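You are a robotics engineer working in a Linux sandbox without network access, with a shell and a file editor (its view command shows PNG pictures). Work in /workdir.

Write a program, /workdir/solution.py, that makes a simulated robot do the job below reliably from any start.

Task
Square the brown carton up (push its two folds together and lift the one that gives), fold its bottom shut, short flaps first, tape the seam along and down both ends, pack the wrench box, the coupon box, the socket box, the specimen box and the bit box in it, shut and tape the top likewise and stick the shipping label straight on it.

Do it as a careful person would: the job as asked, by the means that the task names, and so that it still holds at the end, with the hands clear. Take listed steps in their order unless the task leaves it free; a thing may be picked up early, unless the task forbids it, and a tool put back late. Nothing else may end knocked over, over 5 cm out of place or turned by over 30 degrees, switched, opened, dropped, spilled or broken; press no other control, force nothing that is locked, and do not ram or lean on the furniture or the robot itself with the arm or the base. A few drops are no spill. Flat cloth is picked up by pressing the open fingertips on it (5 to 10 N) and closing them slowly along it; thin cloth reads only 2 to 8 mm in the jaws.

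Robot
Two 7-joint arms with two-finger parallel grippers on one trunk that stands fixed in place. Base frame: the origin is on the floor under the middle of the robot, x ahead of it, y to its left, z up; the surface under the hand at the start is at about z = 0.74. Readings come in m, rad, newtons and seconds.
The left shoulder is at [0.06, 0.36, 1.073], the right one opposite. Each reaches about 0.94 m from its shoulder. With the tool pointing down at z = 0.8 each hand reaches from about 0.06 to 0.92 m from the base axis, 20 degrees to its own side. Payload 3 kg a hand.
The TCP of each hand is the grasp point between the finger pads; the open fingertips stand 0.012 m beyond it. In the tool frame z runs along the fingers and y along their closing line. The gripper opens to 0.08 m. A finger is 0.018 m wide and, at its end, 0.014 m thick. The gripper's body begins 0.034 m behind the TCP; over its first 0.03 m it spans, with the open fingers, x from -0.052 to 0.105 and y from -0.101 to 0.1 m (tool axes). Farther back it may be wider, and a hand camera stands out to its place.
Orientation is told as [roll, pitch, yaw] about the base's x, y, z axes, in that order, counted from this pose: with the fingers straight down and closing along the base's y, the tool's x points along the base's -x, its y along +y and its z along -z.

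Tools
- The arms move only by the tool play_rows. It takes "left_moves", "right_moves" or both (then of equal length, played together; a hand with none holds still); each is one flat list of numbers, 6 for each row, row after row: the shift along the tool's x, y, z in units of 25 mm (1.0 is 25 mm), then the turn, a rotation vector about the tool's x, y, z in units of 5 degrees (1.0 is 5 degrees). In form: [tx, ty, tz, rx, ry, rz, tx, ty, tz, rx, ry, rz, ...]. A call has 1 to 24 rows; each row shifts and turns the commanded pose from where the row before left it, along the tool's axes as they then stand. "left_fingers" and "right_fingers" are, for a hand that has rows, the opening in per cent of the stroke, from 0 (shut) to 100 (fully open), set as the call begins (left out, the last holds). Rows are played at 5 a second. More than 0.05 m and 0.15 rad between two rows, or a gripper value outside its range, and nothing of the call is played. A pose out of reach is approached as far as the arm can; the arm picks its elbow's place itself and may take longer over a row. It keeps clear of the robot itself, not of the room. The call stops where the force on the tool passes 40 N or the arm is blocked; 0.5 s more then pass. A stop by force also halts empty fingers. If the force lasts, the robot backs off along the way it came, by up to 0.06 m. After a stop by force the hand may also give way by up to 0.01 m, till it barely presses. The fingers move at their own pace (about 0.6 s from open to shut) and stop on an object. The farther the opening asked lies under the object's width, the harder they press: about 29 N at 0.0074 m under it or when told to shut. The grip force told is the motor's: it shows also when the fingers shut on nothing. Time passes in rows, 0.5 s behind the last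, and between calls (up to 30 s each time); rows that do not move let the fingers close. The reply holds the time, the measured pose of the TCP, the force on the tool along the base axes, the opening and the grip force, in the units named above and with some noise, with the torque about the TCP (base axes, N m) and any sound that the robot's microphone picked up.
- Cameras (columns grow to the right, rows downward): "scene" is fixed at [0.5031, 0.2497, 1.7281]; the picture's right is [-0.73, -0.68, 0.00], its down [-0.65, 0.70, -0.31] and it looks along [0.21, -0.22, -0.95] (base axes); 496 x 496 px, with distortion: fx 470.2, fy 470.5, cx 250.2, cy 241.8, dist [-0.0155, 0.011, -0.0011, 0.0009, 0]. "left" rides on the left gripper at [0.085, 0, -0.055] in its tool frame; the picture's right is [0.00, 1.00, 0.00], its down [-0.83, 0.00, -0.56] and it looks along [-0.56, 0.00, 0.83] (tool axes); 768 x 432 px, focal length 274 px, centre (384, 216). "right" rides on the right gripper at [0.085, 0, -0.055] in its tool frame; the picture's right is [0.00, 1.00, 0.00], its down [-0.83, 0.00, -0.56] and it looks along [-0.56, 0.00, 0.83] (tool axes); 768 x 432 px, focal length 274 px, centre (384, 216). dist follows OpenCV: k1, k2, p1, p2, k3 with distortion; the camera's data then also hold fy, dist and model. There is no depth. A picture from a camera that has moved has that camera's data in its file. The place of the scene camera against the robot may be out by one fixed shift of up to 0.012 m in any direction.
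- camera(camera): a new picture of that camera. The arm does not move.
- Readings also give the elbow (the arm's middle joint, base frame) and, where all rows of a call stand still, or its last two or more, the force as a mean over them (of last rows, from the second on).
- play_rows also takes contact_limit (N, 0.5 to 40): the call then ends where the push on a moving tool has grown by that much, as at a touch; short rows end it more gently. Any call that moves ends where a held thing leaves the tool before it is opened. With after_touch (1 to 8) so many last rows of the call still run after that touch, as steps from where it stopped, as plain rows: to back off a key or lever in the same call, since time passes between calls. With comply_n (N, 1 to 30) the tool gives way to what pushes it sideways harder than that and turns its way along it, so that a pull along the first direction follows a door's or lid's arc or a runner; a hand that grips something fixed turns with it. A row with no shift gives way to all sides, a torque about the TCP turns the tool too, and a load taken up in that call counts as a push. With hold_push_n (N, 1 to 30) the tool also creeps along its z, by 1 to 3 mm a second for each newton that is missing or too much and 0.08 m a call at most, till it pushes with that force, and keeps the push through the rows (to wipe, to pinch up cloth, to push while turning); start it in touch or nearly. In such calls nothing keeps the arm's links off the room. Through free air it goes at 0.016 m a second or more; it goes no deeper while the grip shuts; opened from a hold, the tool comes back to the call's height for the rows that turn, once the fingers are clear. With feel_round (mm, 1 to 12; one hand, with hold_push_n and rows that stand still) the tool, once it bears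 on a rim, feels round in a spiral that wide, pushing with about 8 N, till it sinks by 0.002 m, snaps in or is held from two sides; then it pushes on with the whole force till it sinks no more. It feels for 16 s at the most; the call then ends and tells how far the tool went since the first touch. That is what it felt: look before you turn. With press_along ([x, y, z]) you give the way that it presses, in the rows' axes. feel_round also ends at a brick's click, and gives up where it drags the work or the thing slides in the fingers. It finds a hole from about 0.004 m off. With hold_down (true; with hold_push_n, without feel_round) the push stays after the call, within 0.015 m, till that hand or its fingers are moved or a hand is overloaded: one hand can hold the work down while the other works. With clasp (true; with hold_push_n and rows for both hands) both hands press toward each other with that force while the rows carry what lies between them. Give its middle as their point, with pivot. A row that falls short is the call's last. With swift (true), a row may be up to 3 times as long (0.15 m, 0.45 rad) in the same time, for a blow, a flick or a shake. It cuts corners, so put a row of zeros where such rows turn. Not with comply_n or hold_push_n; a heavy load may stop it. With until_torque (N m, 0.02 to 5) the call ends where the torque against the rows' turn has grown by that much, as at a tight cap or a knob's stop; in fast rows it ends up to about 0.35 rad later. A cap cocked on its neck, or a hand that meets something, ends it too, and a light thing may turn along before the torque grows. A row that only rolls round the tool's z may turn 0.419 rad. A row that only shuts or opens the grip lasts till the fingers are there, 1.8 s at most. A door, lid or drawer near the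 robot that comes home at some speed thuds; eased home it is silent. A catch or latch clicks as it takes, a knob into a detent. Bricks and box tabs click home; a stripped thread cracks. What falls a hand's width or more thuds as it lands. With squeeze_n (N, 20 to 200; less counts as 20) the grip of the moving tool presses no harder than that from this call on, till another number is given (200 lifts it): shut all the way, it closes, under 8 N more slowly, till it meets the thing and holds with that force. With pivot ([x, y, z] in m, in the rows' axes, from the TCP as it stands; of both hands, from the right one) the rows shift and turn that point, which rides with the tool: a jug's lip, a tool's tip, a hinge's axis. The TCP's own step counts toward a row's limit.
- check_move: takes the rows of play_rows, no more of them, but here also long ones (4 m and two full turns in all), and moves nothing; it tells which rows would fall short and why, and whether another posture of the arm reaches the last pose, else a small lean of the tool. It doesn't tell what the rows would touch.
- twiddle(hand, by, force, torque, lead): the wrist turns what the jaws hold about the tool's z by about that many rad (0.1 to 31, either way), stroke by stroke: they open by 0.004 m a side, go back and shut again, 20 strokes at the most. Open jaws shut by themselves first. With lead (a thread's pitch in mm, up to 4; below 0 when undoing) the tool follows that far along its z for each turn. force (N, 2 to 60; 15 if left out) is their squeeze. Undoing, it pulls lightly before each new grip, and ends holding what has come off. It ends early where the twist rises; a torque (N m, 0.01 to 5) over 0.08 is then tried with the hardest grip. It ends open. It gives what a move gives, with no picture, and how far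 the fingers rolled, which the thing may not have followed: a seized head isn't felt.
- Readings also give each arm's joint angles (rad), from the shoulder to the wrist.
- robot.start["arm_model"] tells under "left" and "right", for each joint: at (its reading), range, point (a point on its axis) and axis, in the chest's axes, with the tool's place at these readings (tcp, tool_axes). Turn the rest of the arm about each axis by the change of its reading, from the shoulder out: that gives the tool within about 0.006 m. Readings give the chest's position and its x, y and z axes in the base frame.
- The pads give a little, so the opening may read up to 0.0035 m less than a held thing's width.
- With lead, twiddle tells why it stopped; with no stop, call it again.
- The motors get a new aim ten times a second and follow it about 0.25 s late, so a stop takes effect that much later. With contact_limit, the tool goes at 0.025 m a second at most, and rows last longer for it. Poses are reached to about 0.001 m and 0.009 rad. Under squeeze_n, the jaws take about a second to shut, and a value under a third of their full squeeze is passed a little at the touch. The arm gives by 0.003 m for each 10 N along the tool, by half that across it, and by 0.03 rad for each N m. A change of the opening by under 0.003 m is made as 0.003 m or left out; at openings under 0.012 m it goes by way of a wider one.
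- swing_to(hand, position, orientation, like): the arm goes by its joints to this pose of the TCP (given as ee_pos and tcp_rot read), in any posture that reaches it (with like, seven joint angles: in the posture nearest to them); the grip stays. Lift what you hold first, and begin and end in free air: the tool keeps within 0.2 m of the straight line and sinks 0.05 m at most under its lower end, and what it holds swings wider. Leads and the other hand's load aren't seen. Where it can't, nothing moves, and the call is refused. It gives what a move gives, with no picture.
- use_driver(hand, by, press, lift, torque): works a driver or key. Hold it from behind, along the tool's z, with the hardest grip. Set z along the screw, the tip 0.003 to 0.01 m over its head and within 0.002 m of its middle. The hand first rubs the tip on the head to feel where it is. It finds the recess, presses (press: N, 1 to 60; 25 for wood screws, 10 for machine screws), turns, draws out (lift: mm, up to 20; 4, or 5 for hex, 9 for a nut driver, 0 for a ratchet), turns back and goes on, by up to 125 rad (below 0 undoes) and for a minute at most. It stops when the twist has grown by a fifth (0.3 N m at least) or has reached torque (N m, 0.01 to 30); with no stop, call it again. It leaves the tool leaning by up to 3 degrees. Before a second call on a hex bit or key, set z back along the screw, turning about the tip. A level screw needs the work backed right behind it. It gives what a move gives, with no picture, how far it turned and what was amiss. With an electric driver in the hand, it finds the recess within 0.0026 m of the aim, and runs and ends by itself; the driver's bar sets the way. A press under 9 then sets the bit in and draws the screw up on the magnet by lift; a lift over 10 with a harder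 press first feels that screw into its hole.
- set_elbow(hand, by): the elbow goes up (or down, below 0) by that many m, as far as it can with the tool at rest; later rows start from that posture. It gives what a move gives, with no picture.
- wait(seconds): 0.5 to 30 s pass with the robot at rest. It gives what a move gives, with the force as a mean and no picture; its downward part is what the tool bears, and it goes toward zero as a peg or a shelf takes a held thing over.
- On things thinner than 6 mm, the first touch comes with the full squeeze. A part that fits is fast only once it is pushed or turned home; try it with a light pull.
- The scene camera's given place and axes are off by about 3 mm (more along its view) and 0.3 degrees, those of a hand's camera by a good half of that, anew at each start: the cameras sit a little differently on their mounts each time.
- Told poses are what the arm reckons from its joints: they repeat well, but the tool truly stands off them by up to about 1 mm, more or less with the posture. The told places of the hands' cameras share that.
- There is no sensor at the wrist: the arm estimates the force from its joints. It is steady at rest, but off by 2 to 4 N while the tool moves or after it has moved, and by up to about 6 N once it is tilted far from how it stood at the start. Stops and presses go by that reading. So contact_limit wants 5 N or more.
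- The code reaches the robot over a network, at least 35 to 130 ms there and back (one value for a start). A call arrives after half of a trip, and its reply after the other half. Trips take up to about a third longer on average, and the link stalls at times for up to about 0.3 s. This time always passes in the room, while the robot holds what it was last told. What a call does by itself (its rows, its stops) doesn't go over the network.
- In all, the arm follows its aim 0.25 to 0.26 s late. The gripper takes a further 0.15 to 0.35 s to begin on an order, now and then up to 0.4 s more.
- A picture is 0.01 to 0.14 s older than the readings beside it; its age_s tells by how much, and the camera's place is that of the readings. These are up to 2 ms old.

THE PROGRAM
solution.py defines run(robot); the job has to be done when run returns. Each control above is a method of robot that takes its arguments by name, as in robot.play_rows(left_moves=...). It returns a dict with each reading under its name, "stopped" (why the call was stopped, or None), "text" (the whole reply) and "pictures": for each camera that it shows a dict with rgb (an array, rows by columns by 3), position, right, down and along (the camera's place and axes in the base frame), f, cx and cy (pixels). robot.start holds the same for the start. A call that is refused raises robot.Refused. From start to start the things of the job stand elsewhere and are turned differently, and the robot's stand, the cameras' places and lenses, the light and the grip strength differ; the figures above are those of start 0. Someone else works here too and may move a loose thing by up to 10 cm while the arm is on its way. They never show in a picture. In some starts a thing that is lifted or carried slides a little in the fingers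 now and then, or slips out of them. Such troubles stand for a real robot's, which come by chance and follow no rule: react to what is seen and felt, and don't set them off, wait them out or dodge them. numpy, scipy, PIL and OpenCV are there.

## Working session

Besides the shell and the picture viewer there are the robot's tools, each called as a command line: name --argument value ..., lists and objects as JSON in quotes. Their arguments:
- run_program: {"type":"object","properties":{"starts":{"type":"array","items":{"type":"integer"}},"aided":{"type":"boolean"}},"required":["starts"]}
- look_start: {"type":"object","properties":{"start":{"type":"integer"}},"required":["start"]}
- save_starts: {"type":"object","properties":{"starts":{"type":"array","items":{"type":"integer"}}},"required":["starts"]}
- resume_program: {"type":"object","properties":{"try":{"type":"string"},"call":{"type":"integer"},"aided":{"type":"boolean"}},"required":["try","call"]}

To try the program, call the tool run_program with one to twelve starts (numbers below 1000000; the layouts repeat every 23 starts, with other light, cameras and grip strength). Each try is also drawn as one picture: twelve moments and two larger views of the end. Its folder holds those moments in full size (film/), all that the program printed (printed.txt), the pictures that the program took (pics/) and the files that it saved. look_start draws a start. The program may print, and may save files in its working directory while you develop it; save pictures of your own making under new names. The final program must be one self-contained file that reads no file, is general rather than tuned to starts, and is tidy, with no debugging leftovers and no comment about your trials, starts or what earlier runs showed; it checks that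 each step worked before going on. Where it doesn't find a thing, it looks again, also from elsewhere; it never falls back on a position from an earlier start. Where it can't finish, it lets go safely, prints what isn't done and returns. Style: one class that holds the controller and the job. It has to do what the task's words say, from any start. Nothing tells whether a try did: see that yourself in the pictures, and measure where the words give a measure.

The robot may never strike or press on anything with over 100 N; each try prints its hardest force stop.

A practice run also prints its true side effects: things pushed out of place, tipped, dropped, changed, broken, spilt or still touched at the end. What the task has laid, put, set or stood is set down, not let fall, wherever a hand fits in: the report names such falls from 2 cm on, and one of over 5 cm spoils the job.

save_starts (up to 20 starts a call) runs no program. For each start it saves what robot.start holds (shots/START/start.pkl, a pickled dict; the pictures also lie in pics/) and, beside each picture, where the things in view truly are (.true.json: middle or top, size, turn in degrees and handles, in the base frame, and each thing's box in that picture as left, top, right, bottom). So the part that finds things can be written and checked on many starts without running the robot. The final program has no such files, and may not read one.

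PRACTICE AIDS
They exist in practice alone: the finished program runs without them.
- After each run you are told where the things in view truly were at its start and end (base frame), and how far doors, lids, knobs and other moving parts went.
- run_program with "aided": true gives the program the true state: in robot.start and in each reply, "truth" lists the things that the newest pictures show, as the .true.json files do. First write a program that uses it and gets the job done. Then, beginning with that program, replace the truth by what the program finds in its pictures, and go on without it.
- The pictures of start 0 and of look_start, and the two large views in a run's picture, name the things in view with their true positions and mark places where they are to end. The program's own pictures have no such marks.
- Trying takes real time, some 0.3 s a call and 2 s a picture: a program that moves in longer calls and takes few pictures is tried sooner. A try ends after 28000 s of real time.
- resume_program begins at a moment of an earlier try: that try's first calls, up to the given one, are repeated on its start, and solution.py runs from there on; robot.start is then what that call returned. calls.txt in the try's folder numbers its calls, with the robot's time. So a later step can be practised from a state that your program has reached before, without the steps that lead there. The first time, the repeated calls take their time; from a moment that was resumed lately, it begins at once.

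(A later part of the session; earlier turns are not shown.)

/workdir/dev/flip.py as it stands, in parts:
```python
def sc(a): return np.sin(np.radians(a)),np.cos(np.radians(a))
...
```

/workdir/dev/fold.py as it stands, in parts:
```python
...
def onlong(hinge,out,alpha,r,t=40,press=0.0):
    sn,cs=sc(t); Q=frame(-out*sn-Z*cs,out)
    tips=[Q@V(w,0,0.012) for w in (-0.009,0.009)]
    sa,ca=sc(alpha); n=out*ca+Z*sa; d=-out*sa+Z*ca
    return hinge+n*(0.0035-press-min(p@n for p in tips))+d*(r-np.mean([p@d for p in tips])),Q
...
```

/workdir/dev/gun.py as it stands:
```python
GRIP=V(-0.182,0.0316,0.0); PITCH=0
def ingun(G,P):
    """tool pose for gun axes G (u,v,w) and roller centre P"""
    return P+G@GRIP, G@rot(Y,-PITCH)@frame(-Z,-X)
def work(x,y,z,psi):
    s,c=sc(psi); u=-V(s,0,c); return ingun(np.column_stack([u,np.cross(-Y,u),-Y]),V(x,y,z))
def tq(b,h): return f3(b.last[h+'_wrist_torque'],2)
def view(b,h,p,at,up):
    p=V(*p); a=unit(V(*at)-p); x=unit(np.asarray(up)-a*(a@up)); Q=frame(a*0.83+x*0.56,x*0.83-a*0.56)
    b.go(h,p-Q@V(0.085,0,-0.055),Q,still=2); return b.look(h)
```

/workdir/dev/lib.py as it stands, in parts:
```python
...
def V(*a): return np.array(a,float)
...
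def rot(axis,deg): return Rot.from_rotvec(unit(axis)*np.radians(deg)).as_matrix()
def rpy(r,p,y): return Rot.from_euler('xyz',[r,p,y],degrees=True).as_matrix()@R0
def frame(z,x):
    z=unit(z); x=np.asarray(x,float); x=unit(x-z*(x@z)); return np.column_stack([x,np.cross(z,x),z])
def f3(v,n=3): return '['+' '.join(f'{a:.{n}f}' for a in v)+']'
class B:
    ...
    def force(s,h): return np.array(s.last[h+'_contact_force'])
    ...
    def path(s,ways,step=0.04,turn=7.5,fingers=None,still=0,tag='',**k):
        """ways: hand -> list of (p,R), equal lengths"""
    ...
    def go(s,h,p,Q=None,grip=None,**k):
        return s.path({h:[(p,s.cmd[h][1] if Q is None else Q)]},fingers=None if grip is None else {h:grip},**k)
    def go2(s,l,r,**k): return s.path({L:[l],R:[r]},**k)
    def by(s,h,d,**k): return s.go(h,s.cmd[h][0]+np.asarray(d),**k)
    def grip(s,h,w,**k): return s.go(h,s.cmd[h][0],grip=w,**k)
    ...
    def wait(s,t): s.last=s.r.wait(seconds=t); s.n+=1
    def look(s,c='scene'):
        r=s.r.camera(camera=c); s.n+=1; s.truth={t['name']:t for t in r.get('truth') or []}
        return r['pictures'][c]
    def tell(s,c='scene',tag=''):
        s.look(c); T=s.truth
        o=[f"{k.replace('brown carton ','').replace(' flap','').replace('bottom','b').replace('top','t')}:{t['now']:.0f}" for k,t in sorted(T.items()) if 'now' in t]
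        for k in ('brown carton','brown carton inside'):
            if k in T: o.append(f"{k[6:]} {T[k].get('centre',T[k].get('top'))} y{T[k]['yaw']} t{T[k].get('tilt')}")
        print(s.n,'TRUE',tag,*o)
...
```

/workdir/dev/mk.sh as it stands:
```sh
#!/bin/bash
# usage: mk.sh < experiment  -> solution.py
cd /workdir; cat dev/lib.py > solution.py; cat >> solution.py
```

resume_program --try "029_start9" --call 227 --aided true

```text
start 9: the program ran to its end; ended at 682 s after 95 calls; force stops 0; side effects: none; picture: runs/033_start9/film.png
truly, at the start (base frame, m): brown carton middle [0.72, -0.01, 0.742], turned -90.0 degrees; wrench box middle [0.755, 0.295, 0.751], turned 1.0 degrees; brown carton inside top [0.678, -0.01, 0.818], turned -90.0 degrees; coupon box middle [0.71, 0.195, 0.752], turned -92.0 degrees; socket box middle [0.625, 0.195, 0.756], turned -87.0 degrees; specimen box middle [0.79, 0.195, 0.755], turned -86.0 degrees; bit box middle [0.87, 0.195, 0.754], turned -93.0 degrees; shipping label middle [0.893, -0.345, 0.815], turned -90.0 degrees; brown carton back bottom flap middle [0.634, -0.16, 0.751], turned to 0.0 degrees (shut 90.0, open 0.0); brown carton back wall middle [0.72, -0.16, 0.751], turned to 178.0 degrees (shut 90.0, open 0.0); brown carton left bottom flap middle [0.638, 0.02, 0.748], turned to 0.0 degrees (shut 90.0, open 0.0); brown carton front bottom flap middle [0.634, -0.01, 0.742], turned to 0.0 degrees (shut 90.0, open 0.0); brown carton left wall middle [0.72, 0.02, 0.748], turned to 2.0 degrees (shut 90.0, open 0.0); brown carton back top flap middle [0.806, -0.16, 0.751], turned to 0.0 degrees (shut 90.0, open 0.0)
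truly, at the end (base frame, m): brown carton middle [0.681, 0.014, 0.79], turned 4.0 degrees; wrench box middle [0.687, -0.09, 0.758], turned 3.0 degrees; coupon box middle [0.653, -0.091, 0.781], turned -178.0 degrees; socket box middle [0.732, -0.039, 0.763], turned 3.0 degrees; specimen box middle [0.64, -0.044, 0.762], turned -177.0 degrees; bit box middle [0.736, -0.044, 0.793], turned 92.0 degrees; shipping label middle [0.893, -0.345, 0.815], turned -90.0 degrees; brown carton back top flap middle [0.692, -0.123, 0.873], turned to 25.2 degrees (shut 90.0, open 0.0); brown carton front top flap middle [0.682, -0.004, 0.872], turned to 28.3 degrees (shut 90.0, open 0.0); brown carton back wall middle [0.693, -0.139, 0.79], turned to 90.6 degrees (shut 90.0, open 0.0); brown carton left top flap middle [0.618, -0.067, 0.837], turned to 85.0 degrees (shut 90.0, open 0.0); brown carton right top flap middle [0.756, -0.058, 0.838], turned to 84.4 degrees (shut 90.0, open 0.0); brown carton left wall middle [0.58, -0.07, 0.79], turned to 89.4 degrees (shut 90.0, open 0.0); brown carton back bottom flap middle [0.69, -0.101, 0.742], turned to 90.0 degrees (shut 90.0, open 0.0); brown carton right wall middle [0.793, -0.056, 0.79], turned to 89.4 degrees (shut 90.0, open 0.0); brown carton right bottom flap middle [0.755, -0.058, 0.745], turned to 89.7 degrees (shut 90.0, open 0.0)
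truly, parts that move: brown carton back bottom flap turns from 90 (shut) to 0 (open) degrees: 0 at the start, 0 to 90 on the way, 90 at the end; brown carton back wall turns from 90 (shut) to 0 (open) degrees: 178 at the start, 90.5 to 178 on the way, 90.6 at the end; brown carton left bottom flap turns from 90 (shut) to 0 (open) degrees: 0 at the start, 0 to 94.3 on the way, 89.7 at the end; brown carton front bottom flap turns from 90 (shut) to 0 (open) degrees: 0 at the start, 0 to 90 on the way, 90 at the end; brown carton left wall turns from 90 (shut) to 0 (open) degrees: 2 at the start, 2 to 89.5 on the way, 89.4 at the end; brown carton back top flap turns from 90 (shut) to 0 (open) degrees: 0 at the start, -87.1 to 87 on the way, 25.2 at the end; brown carton front top flap turns from 90 (shut) to 0 (open) degrees: -85.4 at the start, -98.4 to 86.4 on the way, 28.3 at the end; brown carton left top flap turns from 90 (shut) to 0 (open) degrees: 0 at the start, 0 to 113.8 on the way, 85 at the end
9.7
66  r e[2.1 0.4 1.5] 0.3d F[1.2 -0.5 4.9] g79.6
67 TRUE  back b:90 back t:-86 back wall:90 front b:90 front t:-95 left b:90 left t:113 left wall:90 right b:90 carton [0.679, 0.016, 0.79] y1.0 t90
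69  r e[1.4 -0.2 -0.2] 0.1d F[0.1 1.6 2.8] g79.9
70 TRUE  back t:-86 back wall:90 front b:90 front t:-98 left b:90 left t:68 left wall:90 right t:-0 right wall:90 carton [0.679, 0.016, 0.79] y1.0 t90
71  r e[0.9 0.2 0.9] 0.1d F[1.9 -0.6 2.8] g79.9
72 TRUE  back b:90 back t:-86 back wall:90 front b:90 front t:-98 left t:68 left wall:90 right t:55 right wall:90 carton [0.678, 0.015, 0.79] y1.0 t90
73  r e[-0.3 0.6 1.1] 0.1d F[-0.2 -0.1 5.7] g79.9
74 TRUE  back b:90 back t:-86 back wall:90 front b:90 front t:-98 left b:90 left t:87 left wall:90 right t:88 carton [0.681, 0.014, 0.79] y4.0 t90
75  l e[-0.6 0.6 -0.9] 0.5d F[1.4 -0.4 0.0] g49.7
76  l e[-0.0 -0.2 0.5] 0.5d F[0.1 -0.1 0.5] g49.7
77  l e[0.7 0.3 -0.4] 0.4d F[0.0 1.9 -0.8] g59.8
78  l e[0.8 0.2 -0.3] 0.4d F[-0.2 3.1 -2.1] g59.8
79  l e[0.6 0.9 -0.5] 0.2d F[0.0 2.2 -2.8] g59.8
80 TRUE  back b:90 back t:-86 back wall:90 front t:-2 left b:90 left t:87 left wall:90 right t:88 carton [0.681, 0.014, 0.79] y4.0 t90 carton inside [0.686, -0.063, 0.748] y4.0 tNone
81  l e[0.6 -1.5 3.2] 0.5d F[1.5 -0.9 7.1] g59.8
82 TRUE  back b:90 back t:-86 back wall:90 front b:90 front t:85 left b:90 left t:89 left wall:90 right t:89 carton [0.681, 0.014, 0.79] y4.0 t90
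83  r e[1.0 0.4 -0.2] 0.1d F[-2.2 -0.1 -0.5] g79.9
84  r e[-0.4 0.4 -0.1] 0.2d F[0.7 -0.4 1.7] g79.9
85 TRUE  back t:-86 back wall:90 front b:90 front t:86 left b:90 left t:90 left wall:90 right t:89 right wall:90 carton [0.681, 0.014, 0.79] y4.0 t90
86  r e[0.8 0.2 1.1] 0.3d F[3.0 1.3 2.9] g59.8
87  r e[0.6 -0.0 -0.0] 0.3d F[0.3 2.3 1.3] g59.8
88  r e[0.8 -0.3 -0.1] 0.3d F[0.7 -0.4 -0.9] g60.1
89 TRUE  back t:4 back wall:91 front b:90 front t:86 left b:90 left t:90 left wall:89 right t:89 right wall:89 carton [0.681, 0.014, 0.79] y4.0 t90
90  r e[0.3 0.9 2.7] 0.2d F[0.3 1.0 7.4] g59.8
91 TRUE  back t:86 back wall:91 front b:90 front t:86 left b:90 left t:90 left wall:89 right t:90 right wall:89 carton [0.681, 0.014, 0.79] y4.0 t90
93  l e[0.5 0.0 -0.4] 0.2d F[0.4 0.2 -1.6] g59.8 r e[0.6 0.3 -0.4] 0.3d F[0.8 2.2 2.6] g59.8
94  l e[1.0 0.7 -0.4] 0.2d F[0.0 0.8 -1.3] g59.8 r e[0.6 -0.1 -0.1] 0.3d F[2.2 0.7 2.1] g59.8
95 TRUE  back b:90 back t:25 back wall:91 front b:90 front t:28 left t:85 left wall:89 right t:84 right wall:89 carton [0.681, 0.014, 0.79] y4.0 t90
```

```bash
cd /workdir; cat runs/033_start9/printed.txt | cut -c1-220; python3 dev/sheet.py last 4 0.65; tail -1 runs/033_start9/calls.txt
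```

```text
62 TRUE  back t:-86 back wall:90 front b:90 front t:-85 left t:0 left wall:90 right t:-0 carton [0.679, 0.016, 0.79] y1.0 t90 carton inside [0.68, -0.061, 0.748] y1.0 tNone
63  l e[0.4 0.4 -0.3] 0.4d F[0.0 2.1 -0.3] g49.7 r e[0.4 0.2 -1.0] 0.1d F[0.5 1.2 4.0] g79.9
64  l e[0.6 -0.2 -0.3] 0.4d F[0.0 1.7 -0.5] g49.7 r e[0.8 -0.3 -0.8] 0.1d F[0.4 2.2 0.5] g79.9
65  l e[0.8 0.2 2.1] 0.4d F[0.8 0.9 5.3] g49.7
66  r e[2.1 0.4 1.5] 0.3d F[1.2 -0.5 4.9] g79.6
67 TRUE  back b:90 back t:-86 back wall:90 front b:90 front t:-95 left b:90 left t:113 left wall:90 right b:90 carton [0.679, 0.016, 0.79] y1.0 t90
69  r e[1.4 -0.2 -0.2] 0.1d F[0.1 1.6 2.8] g79.9
70 TRUE  back t:-86 back wall:90 front b:90 front t:-98 left b:90 left t:68 left wall:90 right t:-0 right wall:90 carton [0.679, 0.016, 0.79] y1.0 t90
71  r e[0.9 0.2 0.9] 0.1d F[1.9 -0.6 2.8] g79.9
72 TRUE  back b:90 back t:-86 back wall:90 front b:90 front t:-98 left t:68 left wall:90 right t:55 right wall:90 carton [0.678, 0.015, 0.79] y1.0 t90
73  r e[-0.3 0.6 1.1] 0.1d F[-0.2 -0.1 5.7] g79.9
74 TRUE  back b:90 back t:-86 back wall:90 front b:90 front t:-98 left b:90 left t:87 left wall:90 right t:88 carton [0.681, 0.014, 0.79] y4.0 t90
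75  l e[-0.6 0.6 -0.9] 0.5d F[1.4 -0.4 0.0] g49.7
76  l e[-0.0 -0.2 0.5] 0.5d F[0.1 -0.1 0.5] g49.7
77  l e[0.7 0.3 -0.4] 0.4d F[0.0 1.9 -0.8] g59.8
78  l e[0.8 0.2 -0.3] 0.4d F[-0.2 3.1 -2.1] g59.8
79  l e[0.6 0.9 -0.5] 0.2d F[0.0 2.2 -2.8] g59.8
80 TRUE  back b:90 back t:-86 back wall:90 front t:-2 left b:90 left t:87 left wall:90 right t:88 carton [0.681, 0.014, 0.79] y4.0 t90 carton inside [0.686, -0.063, 0.748] y4.0 tNone
81  l e[0.6 -1.5 3.2] 0.5d F[1.5 -0.9 7.1] g59.8
82 TRUE  back b:90 back t:-86 back wall:90 front b:90 front t:85 left b:90 left t:89 left wall:90 right t:89 carton [0.681, 0.014, 0.79] y4.0 t90
83  r e[1.0 0.4 -0.2] 0.1d F[-2.2 -0.1 -0.5] g79.9
84  r e[-0.4 0.4 -0.1] 0.2d F[0.7 -0.4 1.7] g79.9
85 TRUE  back t:-86 back wall:90 front b:90 front t:86 left b:90 left t:90 left wall:90 right t:89 right wall:90 carton [0.681, 0.014, 0.79] y4.0 t90
86  r e[0.8 0.2 1.1] 0.3d F[3.0 1.3 2.9] g59.8
87  r e[0.6 -0.0 -0.0] 0.3d F[0.3 2.3 1.3] g59.8
88  r e[0.8 -0.3 -0.1] 0.3d F[0.7 -0.4 -0.9] g60.1
89 TRUE  back t:4 back wall:91 front b:90 front t:86 left b:90 left t:90 left wall:89 right t:89 right wall:89 carton [0.681, 0.014, 0.79] y4.0 t90
90  r e[0.3 0.9 2.7] 0.2d F[0.3 1.0 7.4] g59.8
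91 TRUE  back t:86 back wall:91 front b:90 front t:86 left b:90 left t:90 left wall:89 right t:90 right wall:89 carton [0.681, 0.014, 0.79] y4.0 t90
93  l e[0.5 0.0 -0.4] 0.2d F[0.4 0.2 -1.6] g59.8 r e[0.6 0.3 -0.4] 0.3d F[0.8 2.2 2.6] g59.8
94  l e[1.0 0.7 -0.4] 0.2d F[0.0 0.8 -1.3] g59.8 r e[0.6 -0.1 -0.1] 0.3d F[2.2 0.7 2.1] g59.8
95 TRUE  back b:90 back t:25 back wall:91 front b:90 front t:28 left t:85 left wall:89 right t:84 right wall:89 carton [0.681, 0.014, 0.79] y4.0 t90
/workdir/runs/033_start9 12 (1288, 966)
322 681.8 s camera
```

View /workdir/tmp/m.png

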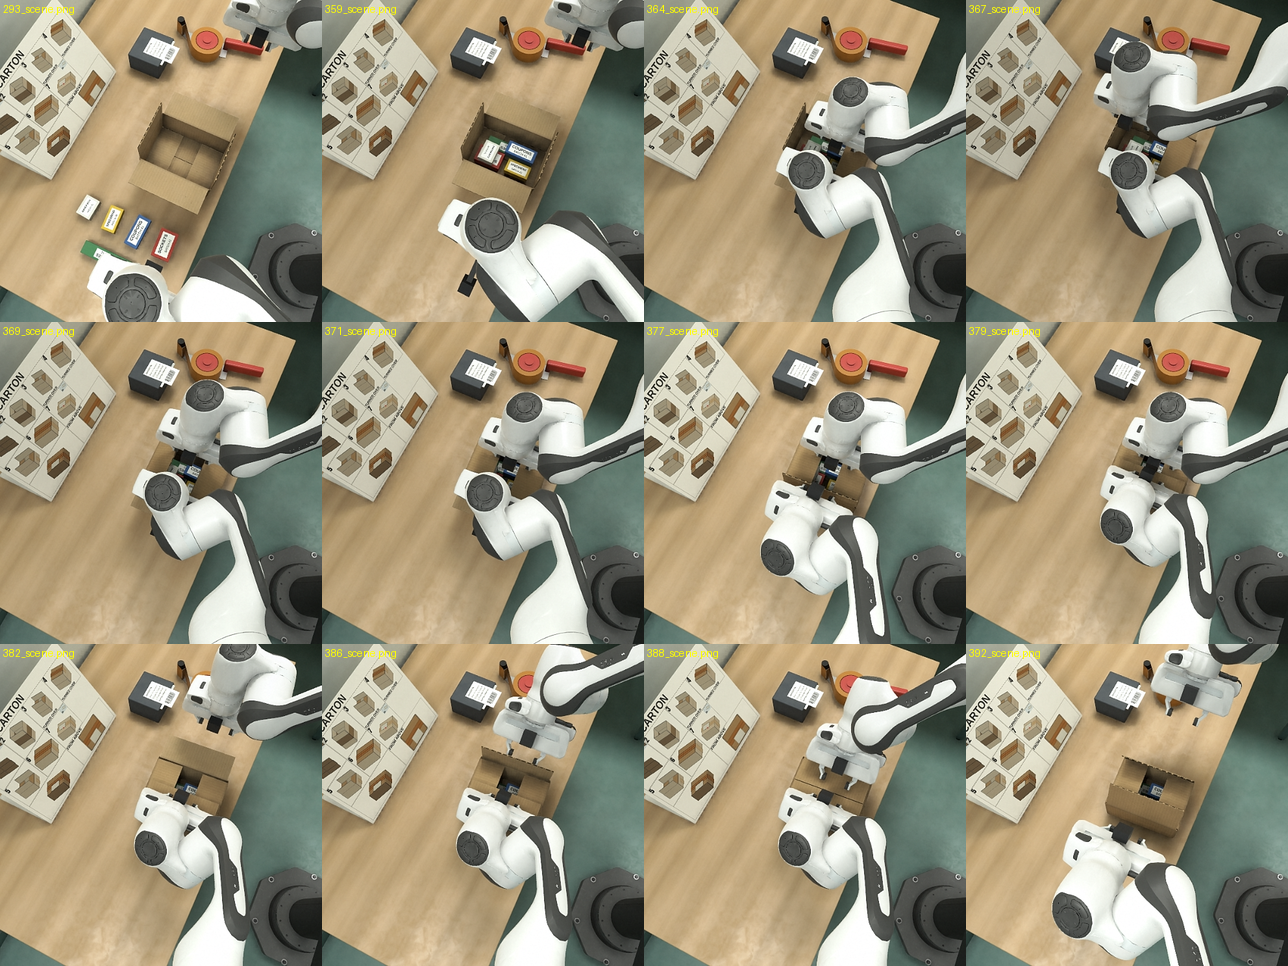

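```bash
cd /workdir; cat > dev/top.py <<'E'
def short_pose(c,W,s,alpha,r,y=0.035,press=0.0):
    """vertical left hand, open; the finger nearest to the hinge of the flap at c+s*0.105*X bears on it"""
    Q=W@frame(-Z,Y); out=s*W@X; sa,ca=sc(alpha); n=out*ca+Z*sa; d=-out*sa+Z*ca
    tip=out*(0.04+0.014*np.clip((alpha-90)/20,0,1))-0.012*Z
    low=min((out*(0.04+w)-0.012*Z)@n for w in (0,0.014))
    return c+0.105*out+y*W@Y+n*(0.0035-press-low)+d*(r-tip@d),Q
def straddle(hinge,W,alpha,r,roll,gap,press=0.0,pitch=-18):
    """left hand, fingers across the seam; the outer finger bears on the left long flap"""
    Q=W@rot(X,-roll)@rpy(0,pitch,0); out=W@Y; sa,ca=sc(alpha); n=out*ca+Z*sa; d=-out*sa+Z*ca
    tips=[Q@V(u,gap/2,0.012) for u in (-0.009,0.009)]; tip=min(tips,key=lambda p:p@n)
    return hinge+n*(0.0035-press-tip@n)+d*(r-tip@d),Q
E
(cat dev/flip.py dev/fold.py dev/gun.py dev/top.py; cat <<'E'
def run(robot):
    b=B(robot); b.tell()
    t=b.truth['brown carton inside']; W=rot(Z,(t['yaw']+90)%180-90); c=V(*t['top'][:2],0.8355); cl=c+0.0035*Z; e=W@Y; ex=W@X
    Q=W@frame(V(0,sc(12)[0],-sc(12)[1]),-Y); p=cl-0.085*e-Q@V(0.009,0,0.012)-0.005*Z
    b.go2(short_pose(c,W,-1,0,0.11,press=-0.01),(p+0.1*Z,Q),fingers={L:0.08,R:0.08})
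    b.go2(short_pose(c,W,-1,0,0.05,press=-0.01),(p+0.015*Z,Q)); b.go(R,p,step=0.004,still=2)
    b.path({L:[short_pose(c,W,-1,a,0.05-0.01*a/127) for a in np.linspace(0,127,21)]},still=2); b.tell(); b.wait(10)
    b.path({L:[short_pose(c,W,-1,a,0.04) for a in np.linspace(110,60,6)]+[short_pose(c,W,-1,0,0.11,press=-0.0),short_pose(c,W,1,0,0.11,press=-0.01),short_pose(c,W,1,0,0.06,press=-0.01)]}); b.tell()
    b.path({L:[short_pose(c,W,1,a,0.06+0.005*a/90,press=0.002*a/90) for a in np.linspace(0,90,18)]},step=0.01,still=2); b.tell()
    hr=cl-0.075*e+0.07*ex
    b.by(R,V(0,-0.03,0.04)); b.by(R,V(0,-0.09,0))
    b.go(R,*onlong(hr,-e,-90,0.11,50,-0.03),grip=0.025)
    b.path({R:[onlong(hr,-e,-105,0.10,50,0),onlong(hr,-e,-105,0.063,50,0)]},step=0.015)
    for A in (np.linspace(-100,0,14),np.linspace(8,90,12)):
        b.path({R:[onlong(hr,-e,a,np.interp(a,[-100,0,90],[0.063,0.055,0.048]),np.interp(a,[-60,30],[50,40]),0.004*max(a,0)/90) for a in A]},still=2); b.tell()
    hl=cl+0.075*e-0.07*ex; g=0.06
    b.by(L,0.04*Z,step=0.015); b.by(L,V(0,0.16,0.04))
    b.go(L,*straddle(hl,W,-90,0.115,45,g,-0.05),grip=g)
    b.path({L:[straddle(hl,W,-103,0.11,45,g),straddle(hl,W,-103,0.06,45,g)]},step=0.015); b.look(L)
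    for A in (np.linspace(-100,0,14),np.linspace(8,90,12)):
        b.path({L:[straddle(hl,W,a,np.interp(a,[-100,0,90],[0.06,0.052,0.045]),np.interp(a,[-60,70],[45,0]),g,0.004*max(a,0)/90) for a in A]},still=2); b.tell(); b.look(L)
    b.by(R,V(0,-0.01,0.03)); b.by(R,V(0,-0.2,0.08)); b.tell(); b.wait(1); print(b.force(L))
E
) | dev/mk.sh
```

```text
(no output)
```

resume_program --try "033_start9" --call 289 --aided true

```text
start 9: the program crashed; ended at 612 s after 2 calls; force stops 0; side effects: none; picture: runs/034_start9/film.png
truly, at the start (base frame, m): brown carton middle [0.72, -0.01, 0.742], turned -90.0 degrees; wrench box middle [0.755, 0.295, 0.751], turned 1.0 degrees; brown carton inside top [0.678, -0.01, 0.818], turned -90.0 degrees; coupon box middle [0.71, 0.195, 0.752], turned -92.0 degrees; socket box middle [0.625, 0.195, 0.756], turned -87.0 degrees; specimen box middle [0.79, 0.195, 0.755], turned -86.0 degrees; bit box middle [0.87, 0.195, 0.754], turned -93.0 degrees; shipping label middle [0.893, -0.345, 0.815], turned -90.0 degrees; brown carton back bottom flap middle [0.634, -0.16, 0.751], turned to 0.0 degrees (shut 90.0, open 0.0); brown carton back wall middle [0.72, -0.16, 0.751], turned to 178.0 degrees (shut 90.0, open 0.0); brown carton left bottom flap middle [0.638, 0.02, 0.748], turned to 0.0 degrees (shut 90.0, open 0.0); brown carton front bottom flap middle [0.634, -0.01, 0.742], turned to 0.0 degrees (shut 90.0, open 0.0); brown carton left wall middle [0.72, 0.02, 0.748], turned to 2.0 degrees (shut 90.0, open 0.0); brown carton back top flap middle [0.806, -0.16, 0.751], turned to 0.0 degrees (shut 90.0, open 0.0)
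truly, at the end (base frame, m): brown carton middle [0.679, 0.016, 0.79], turned 1.0 degrees; wrench box middle [0.68, -0.088, 0.758], turned 1.0 degrees; brown carton inside top [0.68, -0.061, 0.748], turned 1.0 degrees; coupon box middle [0.646, -0.087, 0.781], turned 180.0 degrees; socket box middle [0.727, -0.039, 0.763], turned 1.0 degrees; specimen box middle [0.635, -0.04, 0.762], turned -179.0 degrees; bit box middle [0.731, -0.044, 0.793], turned 90.0 degrees; shipping label middle [0.893, -0.345, 0.815], turned -90.0 degrees; brown carton left top flap middle [0.574, -0.063, 0.872], turned to 0.0 degrees (shut 90.0, open 0.0); brown carton back top flap middle [0.684, -0.176, 0.84], turned to -86.5 degrees (shut 90.0, open 0.0); brown carton right top flap middle [0.788, -0.058, 0.872], turned to -0.0 degrees (shut 90.0, open 0.0); brown carton back wall middle [0.683, -0.138, 0.79], turned to 90.5 degrees (shut 90.0, open 0.0); brown carton front top flap middle [0.678, 0.054, 0.841], turned to -85.1 degrees (shut 90.0, open 0.0); brown carton left wall middle [0.574, -0.063, 0.79], turned to 89.5 degrees (shut 90.0, open 0.0); brown carton right wall middle [0.788, -0.058, 0.79], turned to 89.5 degrees (shut 90.0, open 0.0); brown carton back bottom flap middle [0.683, -0.099, 0.742], turned to 89.9 degrees (shut 90.0, open 0.0)
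truly, parts that move: brown carton back bottom flap turns from 90 (shut) to 0 (open) degrees: 0 at the start, 0 to 89.9 on the way, 89.9 at the end; brown carton back wall turns from 90 (shut) to 0 (open) degrees: 178 at the start, 90.5 to 178 on the way, 90.5 at the end; brown carton left bottom flap turns from 90 (shut) to 0 (open) degrees: 0 at the start, 0 to 94.3 on the way, 89.7 at the end; brown carton front bottom flap turns from 90 (shut) to 0 (open) degrees: 0 at the start, 0 to 89.9 on the way, 89.9 at the end; brown carton left wall turns from 90 (shut) to 0 (open) degrees: 2 at the start, 2 to 89.5 on the way, 89.5 at the end; brown carton back top flap turns from 90 (shut) to 0 (open) degrees: 0 at the start, -87.1 to 0 on the way, -86.5 at the end; brown carton front top flap turns from 90 (shut) to 0 (open) degrees: -85.4 at the start, -86.7 to -85.1 on the way, -85.1 at the end; brown carton left top flap turns from 90 (shut) to 0 (open) degrees: 0 at the start, 0 to 0 on the way, 0 at the end
1 TRUE  back t:-86 back wall:90 front b:90 front t:-85 left t:0 left wall:90 right t:-0 carton [0.679, 0.016, 0.79] y1.0 t90 carton inside [0.68, -0.061, 0.748] y1.0 tNone
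2  l e[-0.0 9.8 2.4] 0.3d F[0.4 1.9 -0.7] g79.6 r e[0.0 -0.2 -0.0] 0.2d F[1.8 1.4 3.9] g79.9 left hand out of reach, approached as far as the arm can: row 6 (row 6: the arm would meet the other arm; short by 0.01 m and 0.0 rad)
Traceback (most recent call last):
  File "solution.py", line 141, in run
    b.go2(short_pose(c,W,-1,0,0.11,press=-0.01),(p+0.1*Z,Q),fingers={L:0.08,R:0.08})
    ~~~~~^^^^^^^^^^^^^^^^^^^^^^^^^^^^^^^^^^^^^^^^^^^^^^^^^^^^^^^^^^^^^^^^^^^^^^^^^^^
  File "solution.py", line 52, in go2
    def go2(s,l,r,**k): return s.path({L:[l],R:[r]},**k)
                               ~~~~~~^^^^^^^^^^^^^^^^^^^
  File "solution.py", line 45, in path
    s.sync(*ways); raise RuntimeError('reach')
                   ^^^^^^^^^^^^^^^^^^^^^^^^^^^
RuntimeError: reach
```

```bash
cd /workdir; head -12 runs/034_start9/printed.txt | cut -c1-220; python3 dev/sheet.py last 4 0.5 -8:; tail -1 runs/034_start9/calls.txt
```

```text
1 TRUE  back t:-86 back wall:90 front b:90 front t:-85 left t:0 left wall:90 right t:-0 carton [0.679, 0.016, 0.79] y1.0 t90 carton inside [0.68, -0.061, 0.748] y1.0 tNone
2  l e[-0.0 9.8 2.4] 0.3d F[0.4 1.9 -0.7] g79.6 r e[0.0 -0.2 -0.0] 0.2d F[1.8 1.4 3.9] g79.9 left hand out of reach, approached as far as the arm can: row 6 (row 6: the arm would meet the other arm; short by 0.01 m and 0
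Traceback (most recent call last):
  File "solution.py", line 141, in run
    b.go2(short_pose(c,W,-1,0,0.11,press=-0.01),(p+0.1*Z,Q),fingers={L:0.08,R:0.08})
    ~~~~~^^^^^^^^^^^^^^^^^^^^^^^^^^^^^^^^^^^^^^^^^^^^^^^^^^^^^^^^^^^^^^^^^^^^^^^^^^^
  File "solution.py", line 52, in go2
    def go2(s,l,r,**k): return s.path({L:[l],R:[r]},**k)
/workdir/runs/034_start9 2 (496, 248)
291 611.8 s play_rows
```

View /workdir/tmp/m.png

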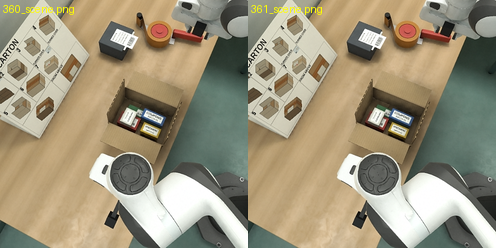

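```bash
cd /workdir; cat > dev/probe.py <<'E'
import re
def probe(b,tag,pl,pr,d=V(0,1,0)):
    """how far the right hand may come along d beyond its pose"""
    def rows(h,way):
        p,Q=b.cmd[h]; o=[]
        for p1,Q1 in way:
            o+=[*(Q.T@(p1-p)/0.025),*(np.degrees(Rot.from_matrix(Q.T@Q1).as_rotvec())/5)]; p,Q=p1,Q1
        return [float(v) for v in o]
    S=np.arange(-0.03,0.061,0.005)
    r=b.r.check_move(left_moves=rows(L,[pl]*(len(S)+1)),right_moves=rows(R,[(pr[0]-0.15*d,pr[1])]+[(pr[0]+s*d,pr[1]) for s in S]))
    m=re.search(r'row (\d+)',r['text']); print(tag,'first short at',None if not m else round(S[int(m.group(1))-2],3) if int(m.group(1))>1 else 'row1',r['text'][:int(globals().get('NT',0))])
E
(cat dev/flip.py dev/fold.py dev/gun.py dev/top.py dev/probe.py; cat <<'E'
NT=300
def run(robot):
    global NT
    b=B(robot); b.go(R,V(0.62,-0.3,1.0),frame(-Z,-Y))
    W=np.eye(3); c=V(0.68,-0.06,0.8355); cl=c+0.0035*Z; e=Y; ex=X
    for t in (12,25,35):
        Q=W@frame(V(0,sc(t)[0],-sc(t)[1]),-Y); p=cl-0.083*e-Q@V(0.009,0,0.012)
        for s,a,r in ((-1,0,0.05),(-1,127,0.04),(1,0,0.11),(1,0,0.06),(1,90,0.065)):
            probe(b,f'steady {t} {s} {a}',short_pose(c,W,s,a,r),(p,Q)); NT=0
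    hr=cl-0.075*e+0.07*ex; hl=cl+0.075*e-0.07*ex
    for a in (45,70,90): probe(b,f'hold/sweep {a}',short_pose(c,W,1,90,0.065),onlong(hr,-e,a,0.048,40))
    for a in (45,70,90): probe(b,f'straddle {a}',straddle(hl,W,a,0.045,np.interp(a,[-60,70],[45,0]),0.06),onlong(hr,-e,90,0.048,40)); 
    probe(b,f'straddle x',straddle(hl,W,90,0.045,0,0.06),onlong(hr,-e,90,0.048,40),-X)
    probe(b,'foldl',onlong(cl+0.075*e,e,90,0.06,40),onlong(cl-0.075*e,-e,90,0.06,40))
    top=0.8425; xf=0.68+0.1085
    for x in (xf+0.012,xf-0.05): probe(b,f'gun {x}',straddle(hl,W,90,0.045,0,0.06),work(x,-0.06,top+0.01,0),-X)
    for x,psi in ((0.73,0),(0.68,-5),(0.62,-20),(0.572,-35),(0.56,-65)): probe(b,f'gun/side {x}',onlong(cl+0.075*e,e,90,0.02,45),work(x,-0.06,top+0.01,psi))
E
) | dev/mk.sh
```

```text
(no output)
```

resume_program --try "033_start9" --call 289 --aided true

```text
start 9: the program ran to its end; ended at 613 s after 31 calls; force stops 0; side effects: none; picture: runs/035_start9/film.png
truly, at the start (base frame, m): brown carton middle [0.72, -0.01, 0.742], turned -90.0 degrees; wrench box middle [0.755, 0.295, 0.751], turned 1.0 degrees; brown carton inside top [0.678, -0.01, 0.818], turned -90.0 degrees; coupon box middle [0.71, 0.195, 0.752], turned -92.0 degrees; socket box middle [0.625, 0.195, 0.756], turned -87.0 degrees; specimen box middle [0.79, 0.195, 0.755], turned -86.0 degrees; bit box middle [0.87, 0.195, 0.754], turned -93.0 degrees; shipping label middle [0.893, -0.345, 0.815], turned -90.0 degrees; brown carton back bottom flap middle [0.634, -0.16, 0.751], turned to 0.0 degrees (shut 90.0, open 0.0); brown carton back wall middle [0.72, -0.16, 0.751], turned to 178.0 degrees (shut 90.0, open 0.0); brown carton left bottom flap middle [0.638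, 0.02, 0.748], turned to 0.0 degrees (shut 90.0, open 0.0); brown carton front bottom flap middle [0.634, -0.01, 0.742], turned to 0.0 degrees (shut 90.0, open 0.0); brown carton left wall middle [0.72, 0.02, 0.748], turned to 2.0 degrees (shut 90.0, open 0.0); brown carton back top flap middle [0.806, -0.16, 0.751], turned to 0.0 degrees (shut 90.0, open 0.0)
truly, at the end (base frame, m): brown carton middle [0.679, 0.016, 0.79], turned 1.0 degrees; wrench box middle [0.68, -0.088, 0.758], turned 1.0 degrees; brown carton inside top [0.68, -0.061, 0.748], turned 1.0 degrees; coupon box middle [0.646, -0.087, 0.781], turned 180.0 degrees; socket box middle [0.727, -0.039, 0.763], turned 1.0 degrees; specimen box middle [0.635, -0.04, 0.762], turned -179.0 degrees; bit box middle [0.731, -0.044, 0.793], turned 90.0 degrees; shipping label middle [0.893, -0.345, 0.815], turned -90.0 degrees; brown carton back top flap middle [0.684, -0.176, 0.84], turned to -86.5 degrees (shut 90.0, open 0.0); brown carton front top flap middle [0.678, 0.054, 0.841], turned to -85.1 degrees (shut 90.0, open 0.0); brown carton left top flap middle [0.574, -0.063, 0.872], turned to 0.0 degrees (shut 90.0, open 0.0); brown carton back wall middle [0.683, -0.138, 0.79], turned to 90.5 degrees (shut 90.0, open 0.0); brown carton left wall middle [0.574, -0.063, 0.79], turned to 89.5 degrees (shut 90.0, open 0.0); brown carton right top flap middle [0.788, -0.058, 0.872], turned to -0.0 degrees (shut 90.0, open 0.0); red tape gun middle [0.745, -0.476, 0.769], turned 10.0 degrees; brown carton back bottom flap middle [0.683, -0.099, 0.742], turned to 89.9 degrees (shut 90.0, open 0.0)
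truly, parts that move: brown carton back bottom flap turns from 90 (shut) to 0 (open) degrees: 0 at the start, 0 to 89.9 on the way, 89.9 at the end; brown carton back wall turns from 90 (shut) to 0 (open) degrees: 178 at the start, 90.5 to 178 on the way, 90.5 at the end; brown carton left bottom flap turns from 90 (shut) to 0 (open) degrees: 0 at the start, 0 to 0 on the way, 0 at the end; brown carton front bottom flap turns from 90 (shut) to 0 (open) degrees: 0 at the start, 0 to 89.9 on the way, 89.9 at the end; brown carton left wall turns from 90 (shut) to 0 (open) degrees: 2 at the start, 2 to 89.5 on the way, 89.5 at the end; brown carton back top flap turns from 90 (shut) to 0 (open) degrees: 0 at the start, -86.5 to 0 on the way, -86.5 at the end; brown carton front top flap turns from 90 (shut) to 0 (open) degrees: -85.1 at the start, -85.1 to -85.1 on the way, -85.1 at the end; brown carton left top flap turns from 90 (shut) to 0 (open) degrees: 0 at the start, 0 to 0 on the way, 0 at the end
1  r e[-0.1 -0.1 0.3] 0.2d F[1.7 -0.9 0.9] g50.0
steady 12 -1 0 first short at None every row is in reach
steady 12 -1 127 first short at 0.05 
steady 12 1 0 first short at None 
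steady 12 1 0 first short at None 
steady 12 1 90 first short at 0.055 
steady 25 -1 0 first short at None 
steady 25 -1 127 first short at None 
steady 25 1 0 first short at None 
steady 25 1 0 first short at None 
steady 25 1 90 first short at None 
steady 35 -1 0 first short at None 
steady 35 -1 127 first short at None 
steady 35 1 0 first short at None 
steady 35 1 0 first short at None 
steady 35 1 90 first short at None 
hold/sweep 45 first short at None 
hold/sweep 70 first short at None 
hold/sweep 90 first short at None 
straddle 45 first short at None 
straddle 70 first short at None 
straddle 90 first short at None 
straddle x first short at row1 
foldl first short at None 
gun 0.8005000000000001 first short at row1 
gun 0.7385 first short at row1 
gun/side 0.73 first short at row1 
gun/side 0.68 first short at None 
gun/side 0.62 first short at None 
gun/side 0.572 first short at None 
gun/side 0.56 first short at None
```

```bash
cd /workdir; cp runs/034_start9/solution.py solution.py; sed -i 's/V(0,sc(12)\[0\],-sc(12)\[1\]),-Y); p=cl-0.085\*e/V(0,sc(25)[0],-sc(25)[1]),-Y); p=cl-0.083*e/; s/b.go2(short_pose(c,W,-1,0,0.11,press=-0.01),(p+0.1\*Z,Q)/b.go2(short_pose(c,W,-1,0,0.11,press=-0.01),(p+0.06*Z,Q)/' solution.py; grep -c "sc(25)" solution.py
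```

```text
1
```

resume_program --try "033_start9" --call 289 --aided true

```text
start 9: the program ran to its end; ended at 671 s after 34 calls; force stops 0; side effects: sp carton back top is still touched; sp carton front top is still touched; picture: runs/036_start9/film.png
truly, at the start (base frame, m): brown carton middle [0.72, -0.01, 0.742], turned -90.0 degrees; wrench box middle [0.755, 0.295, 0.751], turned 1.0 degrees; brown carton inside top [0.678, -0.01, 0.818], turned -90.0 degrees; coupon box middle [0.71, 0.195, 0.752], turned -92.0 degrees; socket box middle [0.625, 0.195, 0.756], turned -87.0 degrees; specimen box middle [0.79, 0.195, 0.755], turned -86.0 degrees; bit box middle [0.87, 0.195, 0.754], turned -93.0 degrees; shipping label middle [0.893, -0.345, 0.815], turned -90.0 degrees; brown carton back bottom flap middle [0.634, -0.16, 0.751], turned to 0.0 degrees (shut 90.0, open 0.0); brown carton back wall middle [0.72, -0.16, 0.751], turned to 178.0 degrees (shut 90.0, open 0.0); brown carton left bottom flap middle [0.638, 0.02, 0.748], turned to 0.0 degrees (shut 90.0, open 0.0); brown carton front bottom flap middle [0.634, -0.01, 0.742], turned to 0.0 degrees (shut 90.0, open 0.0); brown carton left wall middle [0.72, 0.02, 0.748], turned to 2.0 degrees (shut 90.0, open 0.0); brown carton back top flap middle [0.806, -0.16, 0.751], turned to 0.0 degrees (shut 90.0, open 0.0)
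truly, at the end (base frame, m): brown carton middle [0.68, 0.017, 0.79], turned 1.0 degrees; shipping label middle [0.893, -0.345, 0.815], turned -90.0 degrees; brown carton left top flap middle [0.614, -0.061, 0.834], turned to 89.5 degrees (shut 90.0, open 0.0); brown carton left wall middle [0.576, -0.062, 0.79], turned to 89.4 degrees (shut 90.0, open 0.0); brown carton back top flap middle [0.684, -0.098, 0.841], turned to 84.9 degrees (shut 90.0, open 0.0); brown carton front top flap middle [0.681, -0.021, 0.841], turned to 85.7 degrees (shut 90.0, open 0.0); brown carton back wall middle [0.685, -0.136, 0.79], turned to 90.6 degrees (shut 90.0, open 0.0); brown carton right top flap middle [0.751, -0.058, 0.835], turned to 89.4 degrees (shut 90.0, open 0.0); brown carton right wall middle [0.789, -0.057, 0.79], turned to 89.4 degrees (shut 90.0, open 0.0); red tape gun middle [0.745, -0.476, 0.769], turned 10.0 degrees; label feeder middle [0.926, -0.345, 0.777], turned -90.0 degrees
truly, parts that move: brown carton back bottom flap turns from 90 (shut) to 0 (open) degrees: 0 at the start, 0 to 90 on the way, 90 at the end; brown carton back wall turns from 90 (shut) to 0 (open) degrees: 178 at the start, 90.5 to 178 on the way, 90.6 at the end; brown carton left bottom flap turns from 90 (shut) to 0 (open) degrees: 0 at the start, 0 to 89.7 on the way, 89.7 at the end; brown carton front bottom flap turns from 90 (shut) to 0 (open) degrees: 0 at the start, 0 to 90 on the way, 90 at the end; brown carton left wall turns from 90 (shut) to 0 (open) degrees: 2 at the start, 2 to 89.5 on the way, 89.4 at the end; brown carton back top flap turns from 90 (shut) to 0 (open) degrees: 0 at the start, -112.6 to 89.2 on the way, 84.9 at the end; brown carton front top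 flap turns from 90 (shut) to 0 (open) degrees: -85.1 at the start, -102.6 to 87.4 on the way, 85.7 at the end; brown carton left top flap turns from 90 (shut) to 0 (open) degrees: 0 at the start, 0 to 119.3 on the way, 89.5 at the end
1 TRUE  back t:-86 back wall:90 front b:90 front t:-85 left t:0 left wall:90 right t:-0 carton [0.679, 0.016, 0.79] y1.0 t90 carton inside [0.68, -0.061, 0.748] y1.0 tNone
2  l e[-0.8 -0.3 0.7] 0.3d F[0.1 2.5 0.1] g79.6 r e[0.1 0.3 0.2] 0.2d F[1.1 0.9 4.6] g79.9
3  l e[-1.4 0.5 0.9] 0.3d F[0.0 0.6 -0.1] g79.6 r e[-0.2 0.3 1.0] 0.1d F[-0.7 1.2 1.1] g79.9
4  r e[0.2 0.1 6.0] 0.1d F[-4.2 0.2 12.8] g79.9
5  l e[0.1 -0.2 3.2] 0.3d F[1.2 -0.2 4.9] g79.6
6 TRUE  back t:-109 back wall:90 front t:-85 left b:90 left t:119 left wall:90 right b:90 right t:-0 right wall:90 carton [0.682, 0.016, 0.79] y1.0 t90
8  l e[-1.0 -0.4 0.2] 0.1d F[0.3 1.1 -0.4] g79.6
9 TRUE  back t:-105 back wall:90 front t:-85 left b:90 left t:83 left wall:90 right b:90 right t:-0 right wall:90 carton [0.682, 0.017, 0.79] y1.0 t90
10  l e[-0.1 0.1 3.3] 0.5d F[2.0 0.4 4.2] g79.6
11 TRUE  back t:-112 back wall:91 front t:-85 left b:90 left t:87 left wall:89 right b:90 right t:86 right wall:89 carton [0.68, 0.018, 0.79] y1.0 t90
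12  r e[-0.3 -0.2 0.7] 0.1d F[2.0 0.6 0.8] g79.9
13  r e[-0.3 -0.3 0.7] 0.1d F[0.9 1.4 0.8] g79.9
14  r e[-0.6 -0.7 0.7] 0.3d F[1.5 2.3 2.0] g24.5
15  r e[-0.3 0.2 0.4] 0.2d F[1.0 1.8 1.1] g24.5
16  r e[-0.5 0.0 0.6] 0.2d F[2.6 0.9 2.3] g24.5
17 TRUE  back t:-1 back wall:91 front t:-85 left b:90 left t:88 left wall:89 right b:90 right t:88 right wall:89 carton [0.681, 0.018, 0.79] y1.0 t90
18  r e[0.0 1.9 3.9] 0.4d F[1.7 2.4 5.7] g24.5
19 TRUE  back t:88 back wall:91 front t:-85 left b:90 left t:90 left wall:89 right b:90 right t:90 right wall:89 carton [0.681, 0.018, 0.79] y1.0 t90
20  l e[-1.1 0.0 0.6] 0.2d F[0.6 0.8 -2.1] g79.6
21  l e[-0.1 -0.4 0.0] 0.3d F[-1.1 -0.6 -1.0] g79.6
22  l e[-1.1 1.0 1.4] 0.4d F[0.9 1.2 1.1] g59.8
23  l e[-0.7 1.1 0.9] 0.1d F[0.3 1.6 -2.9] g59.8
25  l e[-0.4 0.9 1.4] 0.4d F[1.6 4.2 -0.9] g59.8
26 TRUE  back b:90 back t:89 back wall:91 front t:0 left t:90 left wall:89 right t:90 right wall:89 carton [0.68, 0.017, 0.79] y1.0 t90 carton inside [0.682, -0.06, 0.748] y1.0 tNone
28  l e[-0.8 -1.9 3.4] 0.6d F[1.3 -2.5 4.1] g59.0
29 TRUE  back t:89 back wall:91 front t:87 left b:90 left t:90 left wall:89 right b:90 right t:90 right wall:89 carton [0.68, 0.017, 0.79] y1.0 t90
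31  r e[-0.5 0.7 0.1] 0.1d F[2.8 2.4 1.0] g24.5
32  r e[-0.7 0.7 0.3] 0.2d F[0.8 0.3 2.5] g24.5
33 TRUE  back t:85 back wall:91 front t:86 left b:90 left t:90 left wall:89 right t:89 right wall:89 carton [0.68, 0.017, 0.79] y1.0 t90
[ 0.4 -1.8  5.8]
```

```bash
cd /workdir; head -12 runs/036_start9/printed.txt | cut -c1-220; python3 dev/sheet.py last 4 0.5 -8:; tail -1 runs/036_start9/calls.txt
```

```text
1 TRUE  back t:-86 back wall:90 front b:90 front t:-85 left t:0 left wall:90 right t:-0 carton [0.679, 0.016, 0.79] y1.0 t90 carton inside [0.68, -0.061, 0.748] y1.0 tNone
2  l e[-0.8 -0.3 0.7] 0.3d F[0.1 2.5 0.1] g79.6 r e[0.1 0.3 0.2] 0.2d F[1.1 0.9 4.6] g79.9
3  l e[-1.4 0.5 0.9] 0.3d F[0.0 0.6 -0.1] g79.6 r e[-0.2 0.3 1.0] 0.1d F[-0.7 1.2 1.1] g79.9
4  r e[0.2 0.1 6.0] 0.1d F[-4.2 0.2 12.8] g79.9
5  l e[0.1 -0.2 3.2] 0.3d F[1.2 -0.2 4.9] g79.6
6 TRUE  back t:-109 back wall:90 front t:-85 left b:90 left t:119 left wall:90 right b:90 right t:-0 right wall:90 carton [0.682, 0.016, 0.79] y1.0 t90
8  l e[-1.0 -0.4 0.2] 0.1d F[0.3 1.1 -0.4] g79.6
9 TRUE  back t:-105 back wall:90 front t:-85 left b:90 left t:83 left wall:90 right b:90 right t:-0 right wall:90 carton [0.682, 0.017, 0.79] y1.0 t90
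10  l e[-0.1 0.1 3.3] 0.5d F[2.0 0.4 4.2] g79.6
11 TRUE  back t:-112 back wall:91 front t:-85 left b:90 left t:87 left wall:89 right b:90 right t:86 right wall:89 carton [0.68, 0.018, 0.79] y1.0 t90
12  r e[-0.3 -0.2 0.7] 0.1d F[2.0 0.6 0.8] g79.9
13  r e[-0.3 -0.3 0.7] 0.1d F[0.9 1.4 0.8] g79.9
/workdir/runs/036_start9 13 (1264, 496)
323 671.5 s wait
```

View /workdir/tmp/m.png

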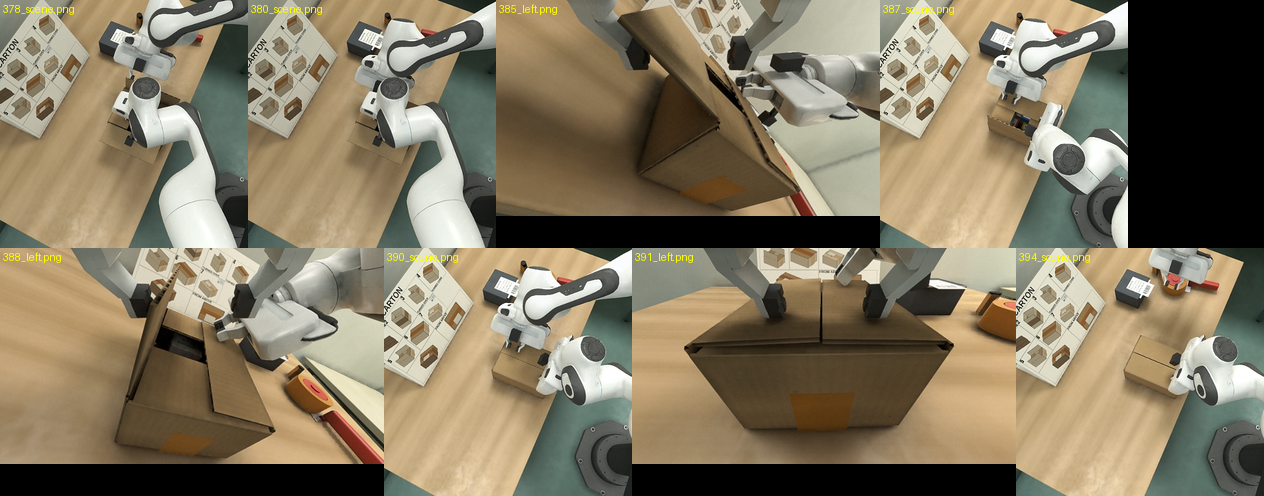

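```bash
cd /workdir; cat > dev/tape.py <<'E'
def tape(b,c,W,say=True):
    """c: middle of the closed face"""
    r=0.012; H=0.1085
    def at(x,z,psi):
        p,Q=work(x,0,z,psi); return c+W@p,W@Q
    def mv(seq,step=0.006,**k):
        ok=b.path({R:[at(*s) for s in seq]},step=step,turn=3,still=2,tag=str(np.round(seq[-1],3)),**k); print('   ',tq(b,R),f3(b.force(L),1)); return ok
    b.path({R:[at(H+r+0.03,0.04,0),at(H+r+0.02,-0.06,0)]},step=0.025)
    mv([(H+r-0.008,-0.06,0)]); mv([(H+r-0.008,-0.005,0)])
    mv([(H+(r-0.006+a/90*0.004)*sc(a)[1],(r-0.006+a/90*0.004)*sc(a)[0],0) for a in (30,60,90)])
    mv([(H-0.06,r-0.003,0)]); b.tell(L)
    b.by(L,0.03*Z); b.tell(L)
    p,Q=onlong(c+W@V(0,0.075,-0.0035),W@Y,90,0.025,45,0.006)
    b.go(L,c+V(-0.06,0.14,0.08),frame(-Z,-X+Y)); b.go(L,p+V(0,0.03,0.03),Q,grip=0.08); b.go(L,p+0.01*Z); b.go(L,p,step=0.005,still=2); b.tell()
    mv([(0,r-0.003,-5),(-0.055,r-0.003,-20),(-H,r-0.003,-35)]); b.tell()
    mv([(-H-(r-0.002)*sc(a)[0],-0.002+(r-0.002)*sc(a)[1],-35-a/3) for a in (30,60,90)])
    mv([(-H-r+0.001,-0.012,-65)])
    mv([(-H-r+0.003,-0.02,-65),(-H-r+0.003,-0.065,-65)])
    mv([(-H-r-0.012*k,-0.065+0.002*k,-65+5*k) for k in range(1,10)],0.012)
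    b.by(L,0.02*Z); b.tell()
E
(cat dev/flip.py dev/fold.py dev/gun.py dev/top.py dev/tape.py; cat <<'E'
def run(robot):
    b=B(robot); W=rot(Z,1); c=V(0.682,-0.0595,0.8425)
    b.by(L,-0.004*Z,still=2)
    p,Q=ingun(rot(Z,10),V(0.891,-0.4995,0.769))
    b.go(R,p+0.2*Z,Q,grip=0.06); b.go(R,p+0.04*Z); b.go(R,p,step=0.02,still=2); b.grip(R,0,still=3)
    b.by(R,0.02*Z,step=0.01); b.by(R,0.2*Z); b.go(R,*work(0.78,-0.3,0.9,0)); b.tell()
    tape(b,c,W)
    b.by(L,V(0,0.1,0.08)); b.by(R,V(0,-0.2,0.1))
    b.path({R:[work(0.62,-0.3,0.95,-10),(p+0.2*Z,Q),(p+0.015*Z,Q)]}); b.go(R,p-0.001*Z,step=0.004,still=2); b.grip(R,0.06,still=2); b.by(R,0.2*Z)
    view(b,L,(0.46,0.0,0.92),(0.575,-0.06,0.82),-X); b.go(L,V(0.6,0.2,1.0),frame(-Z,Y)); b.wait(20); b.tell()
E
) | dev/mk.sh
```

```text
(no output)
```

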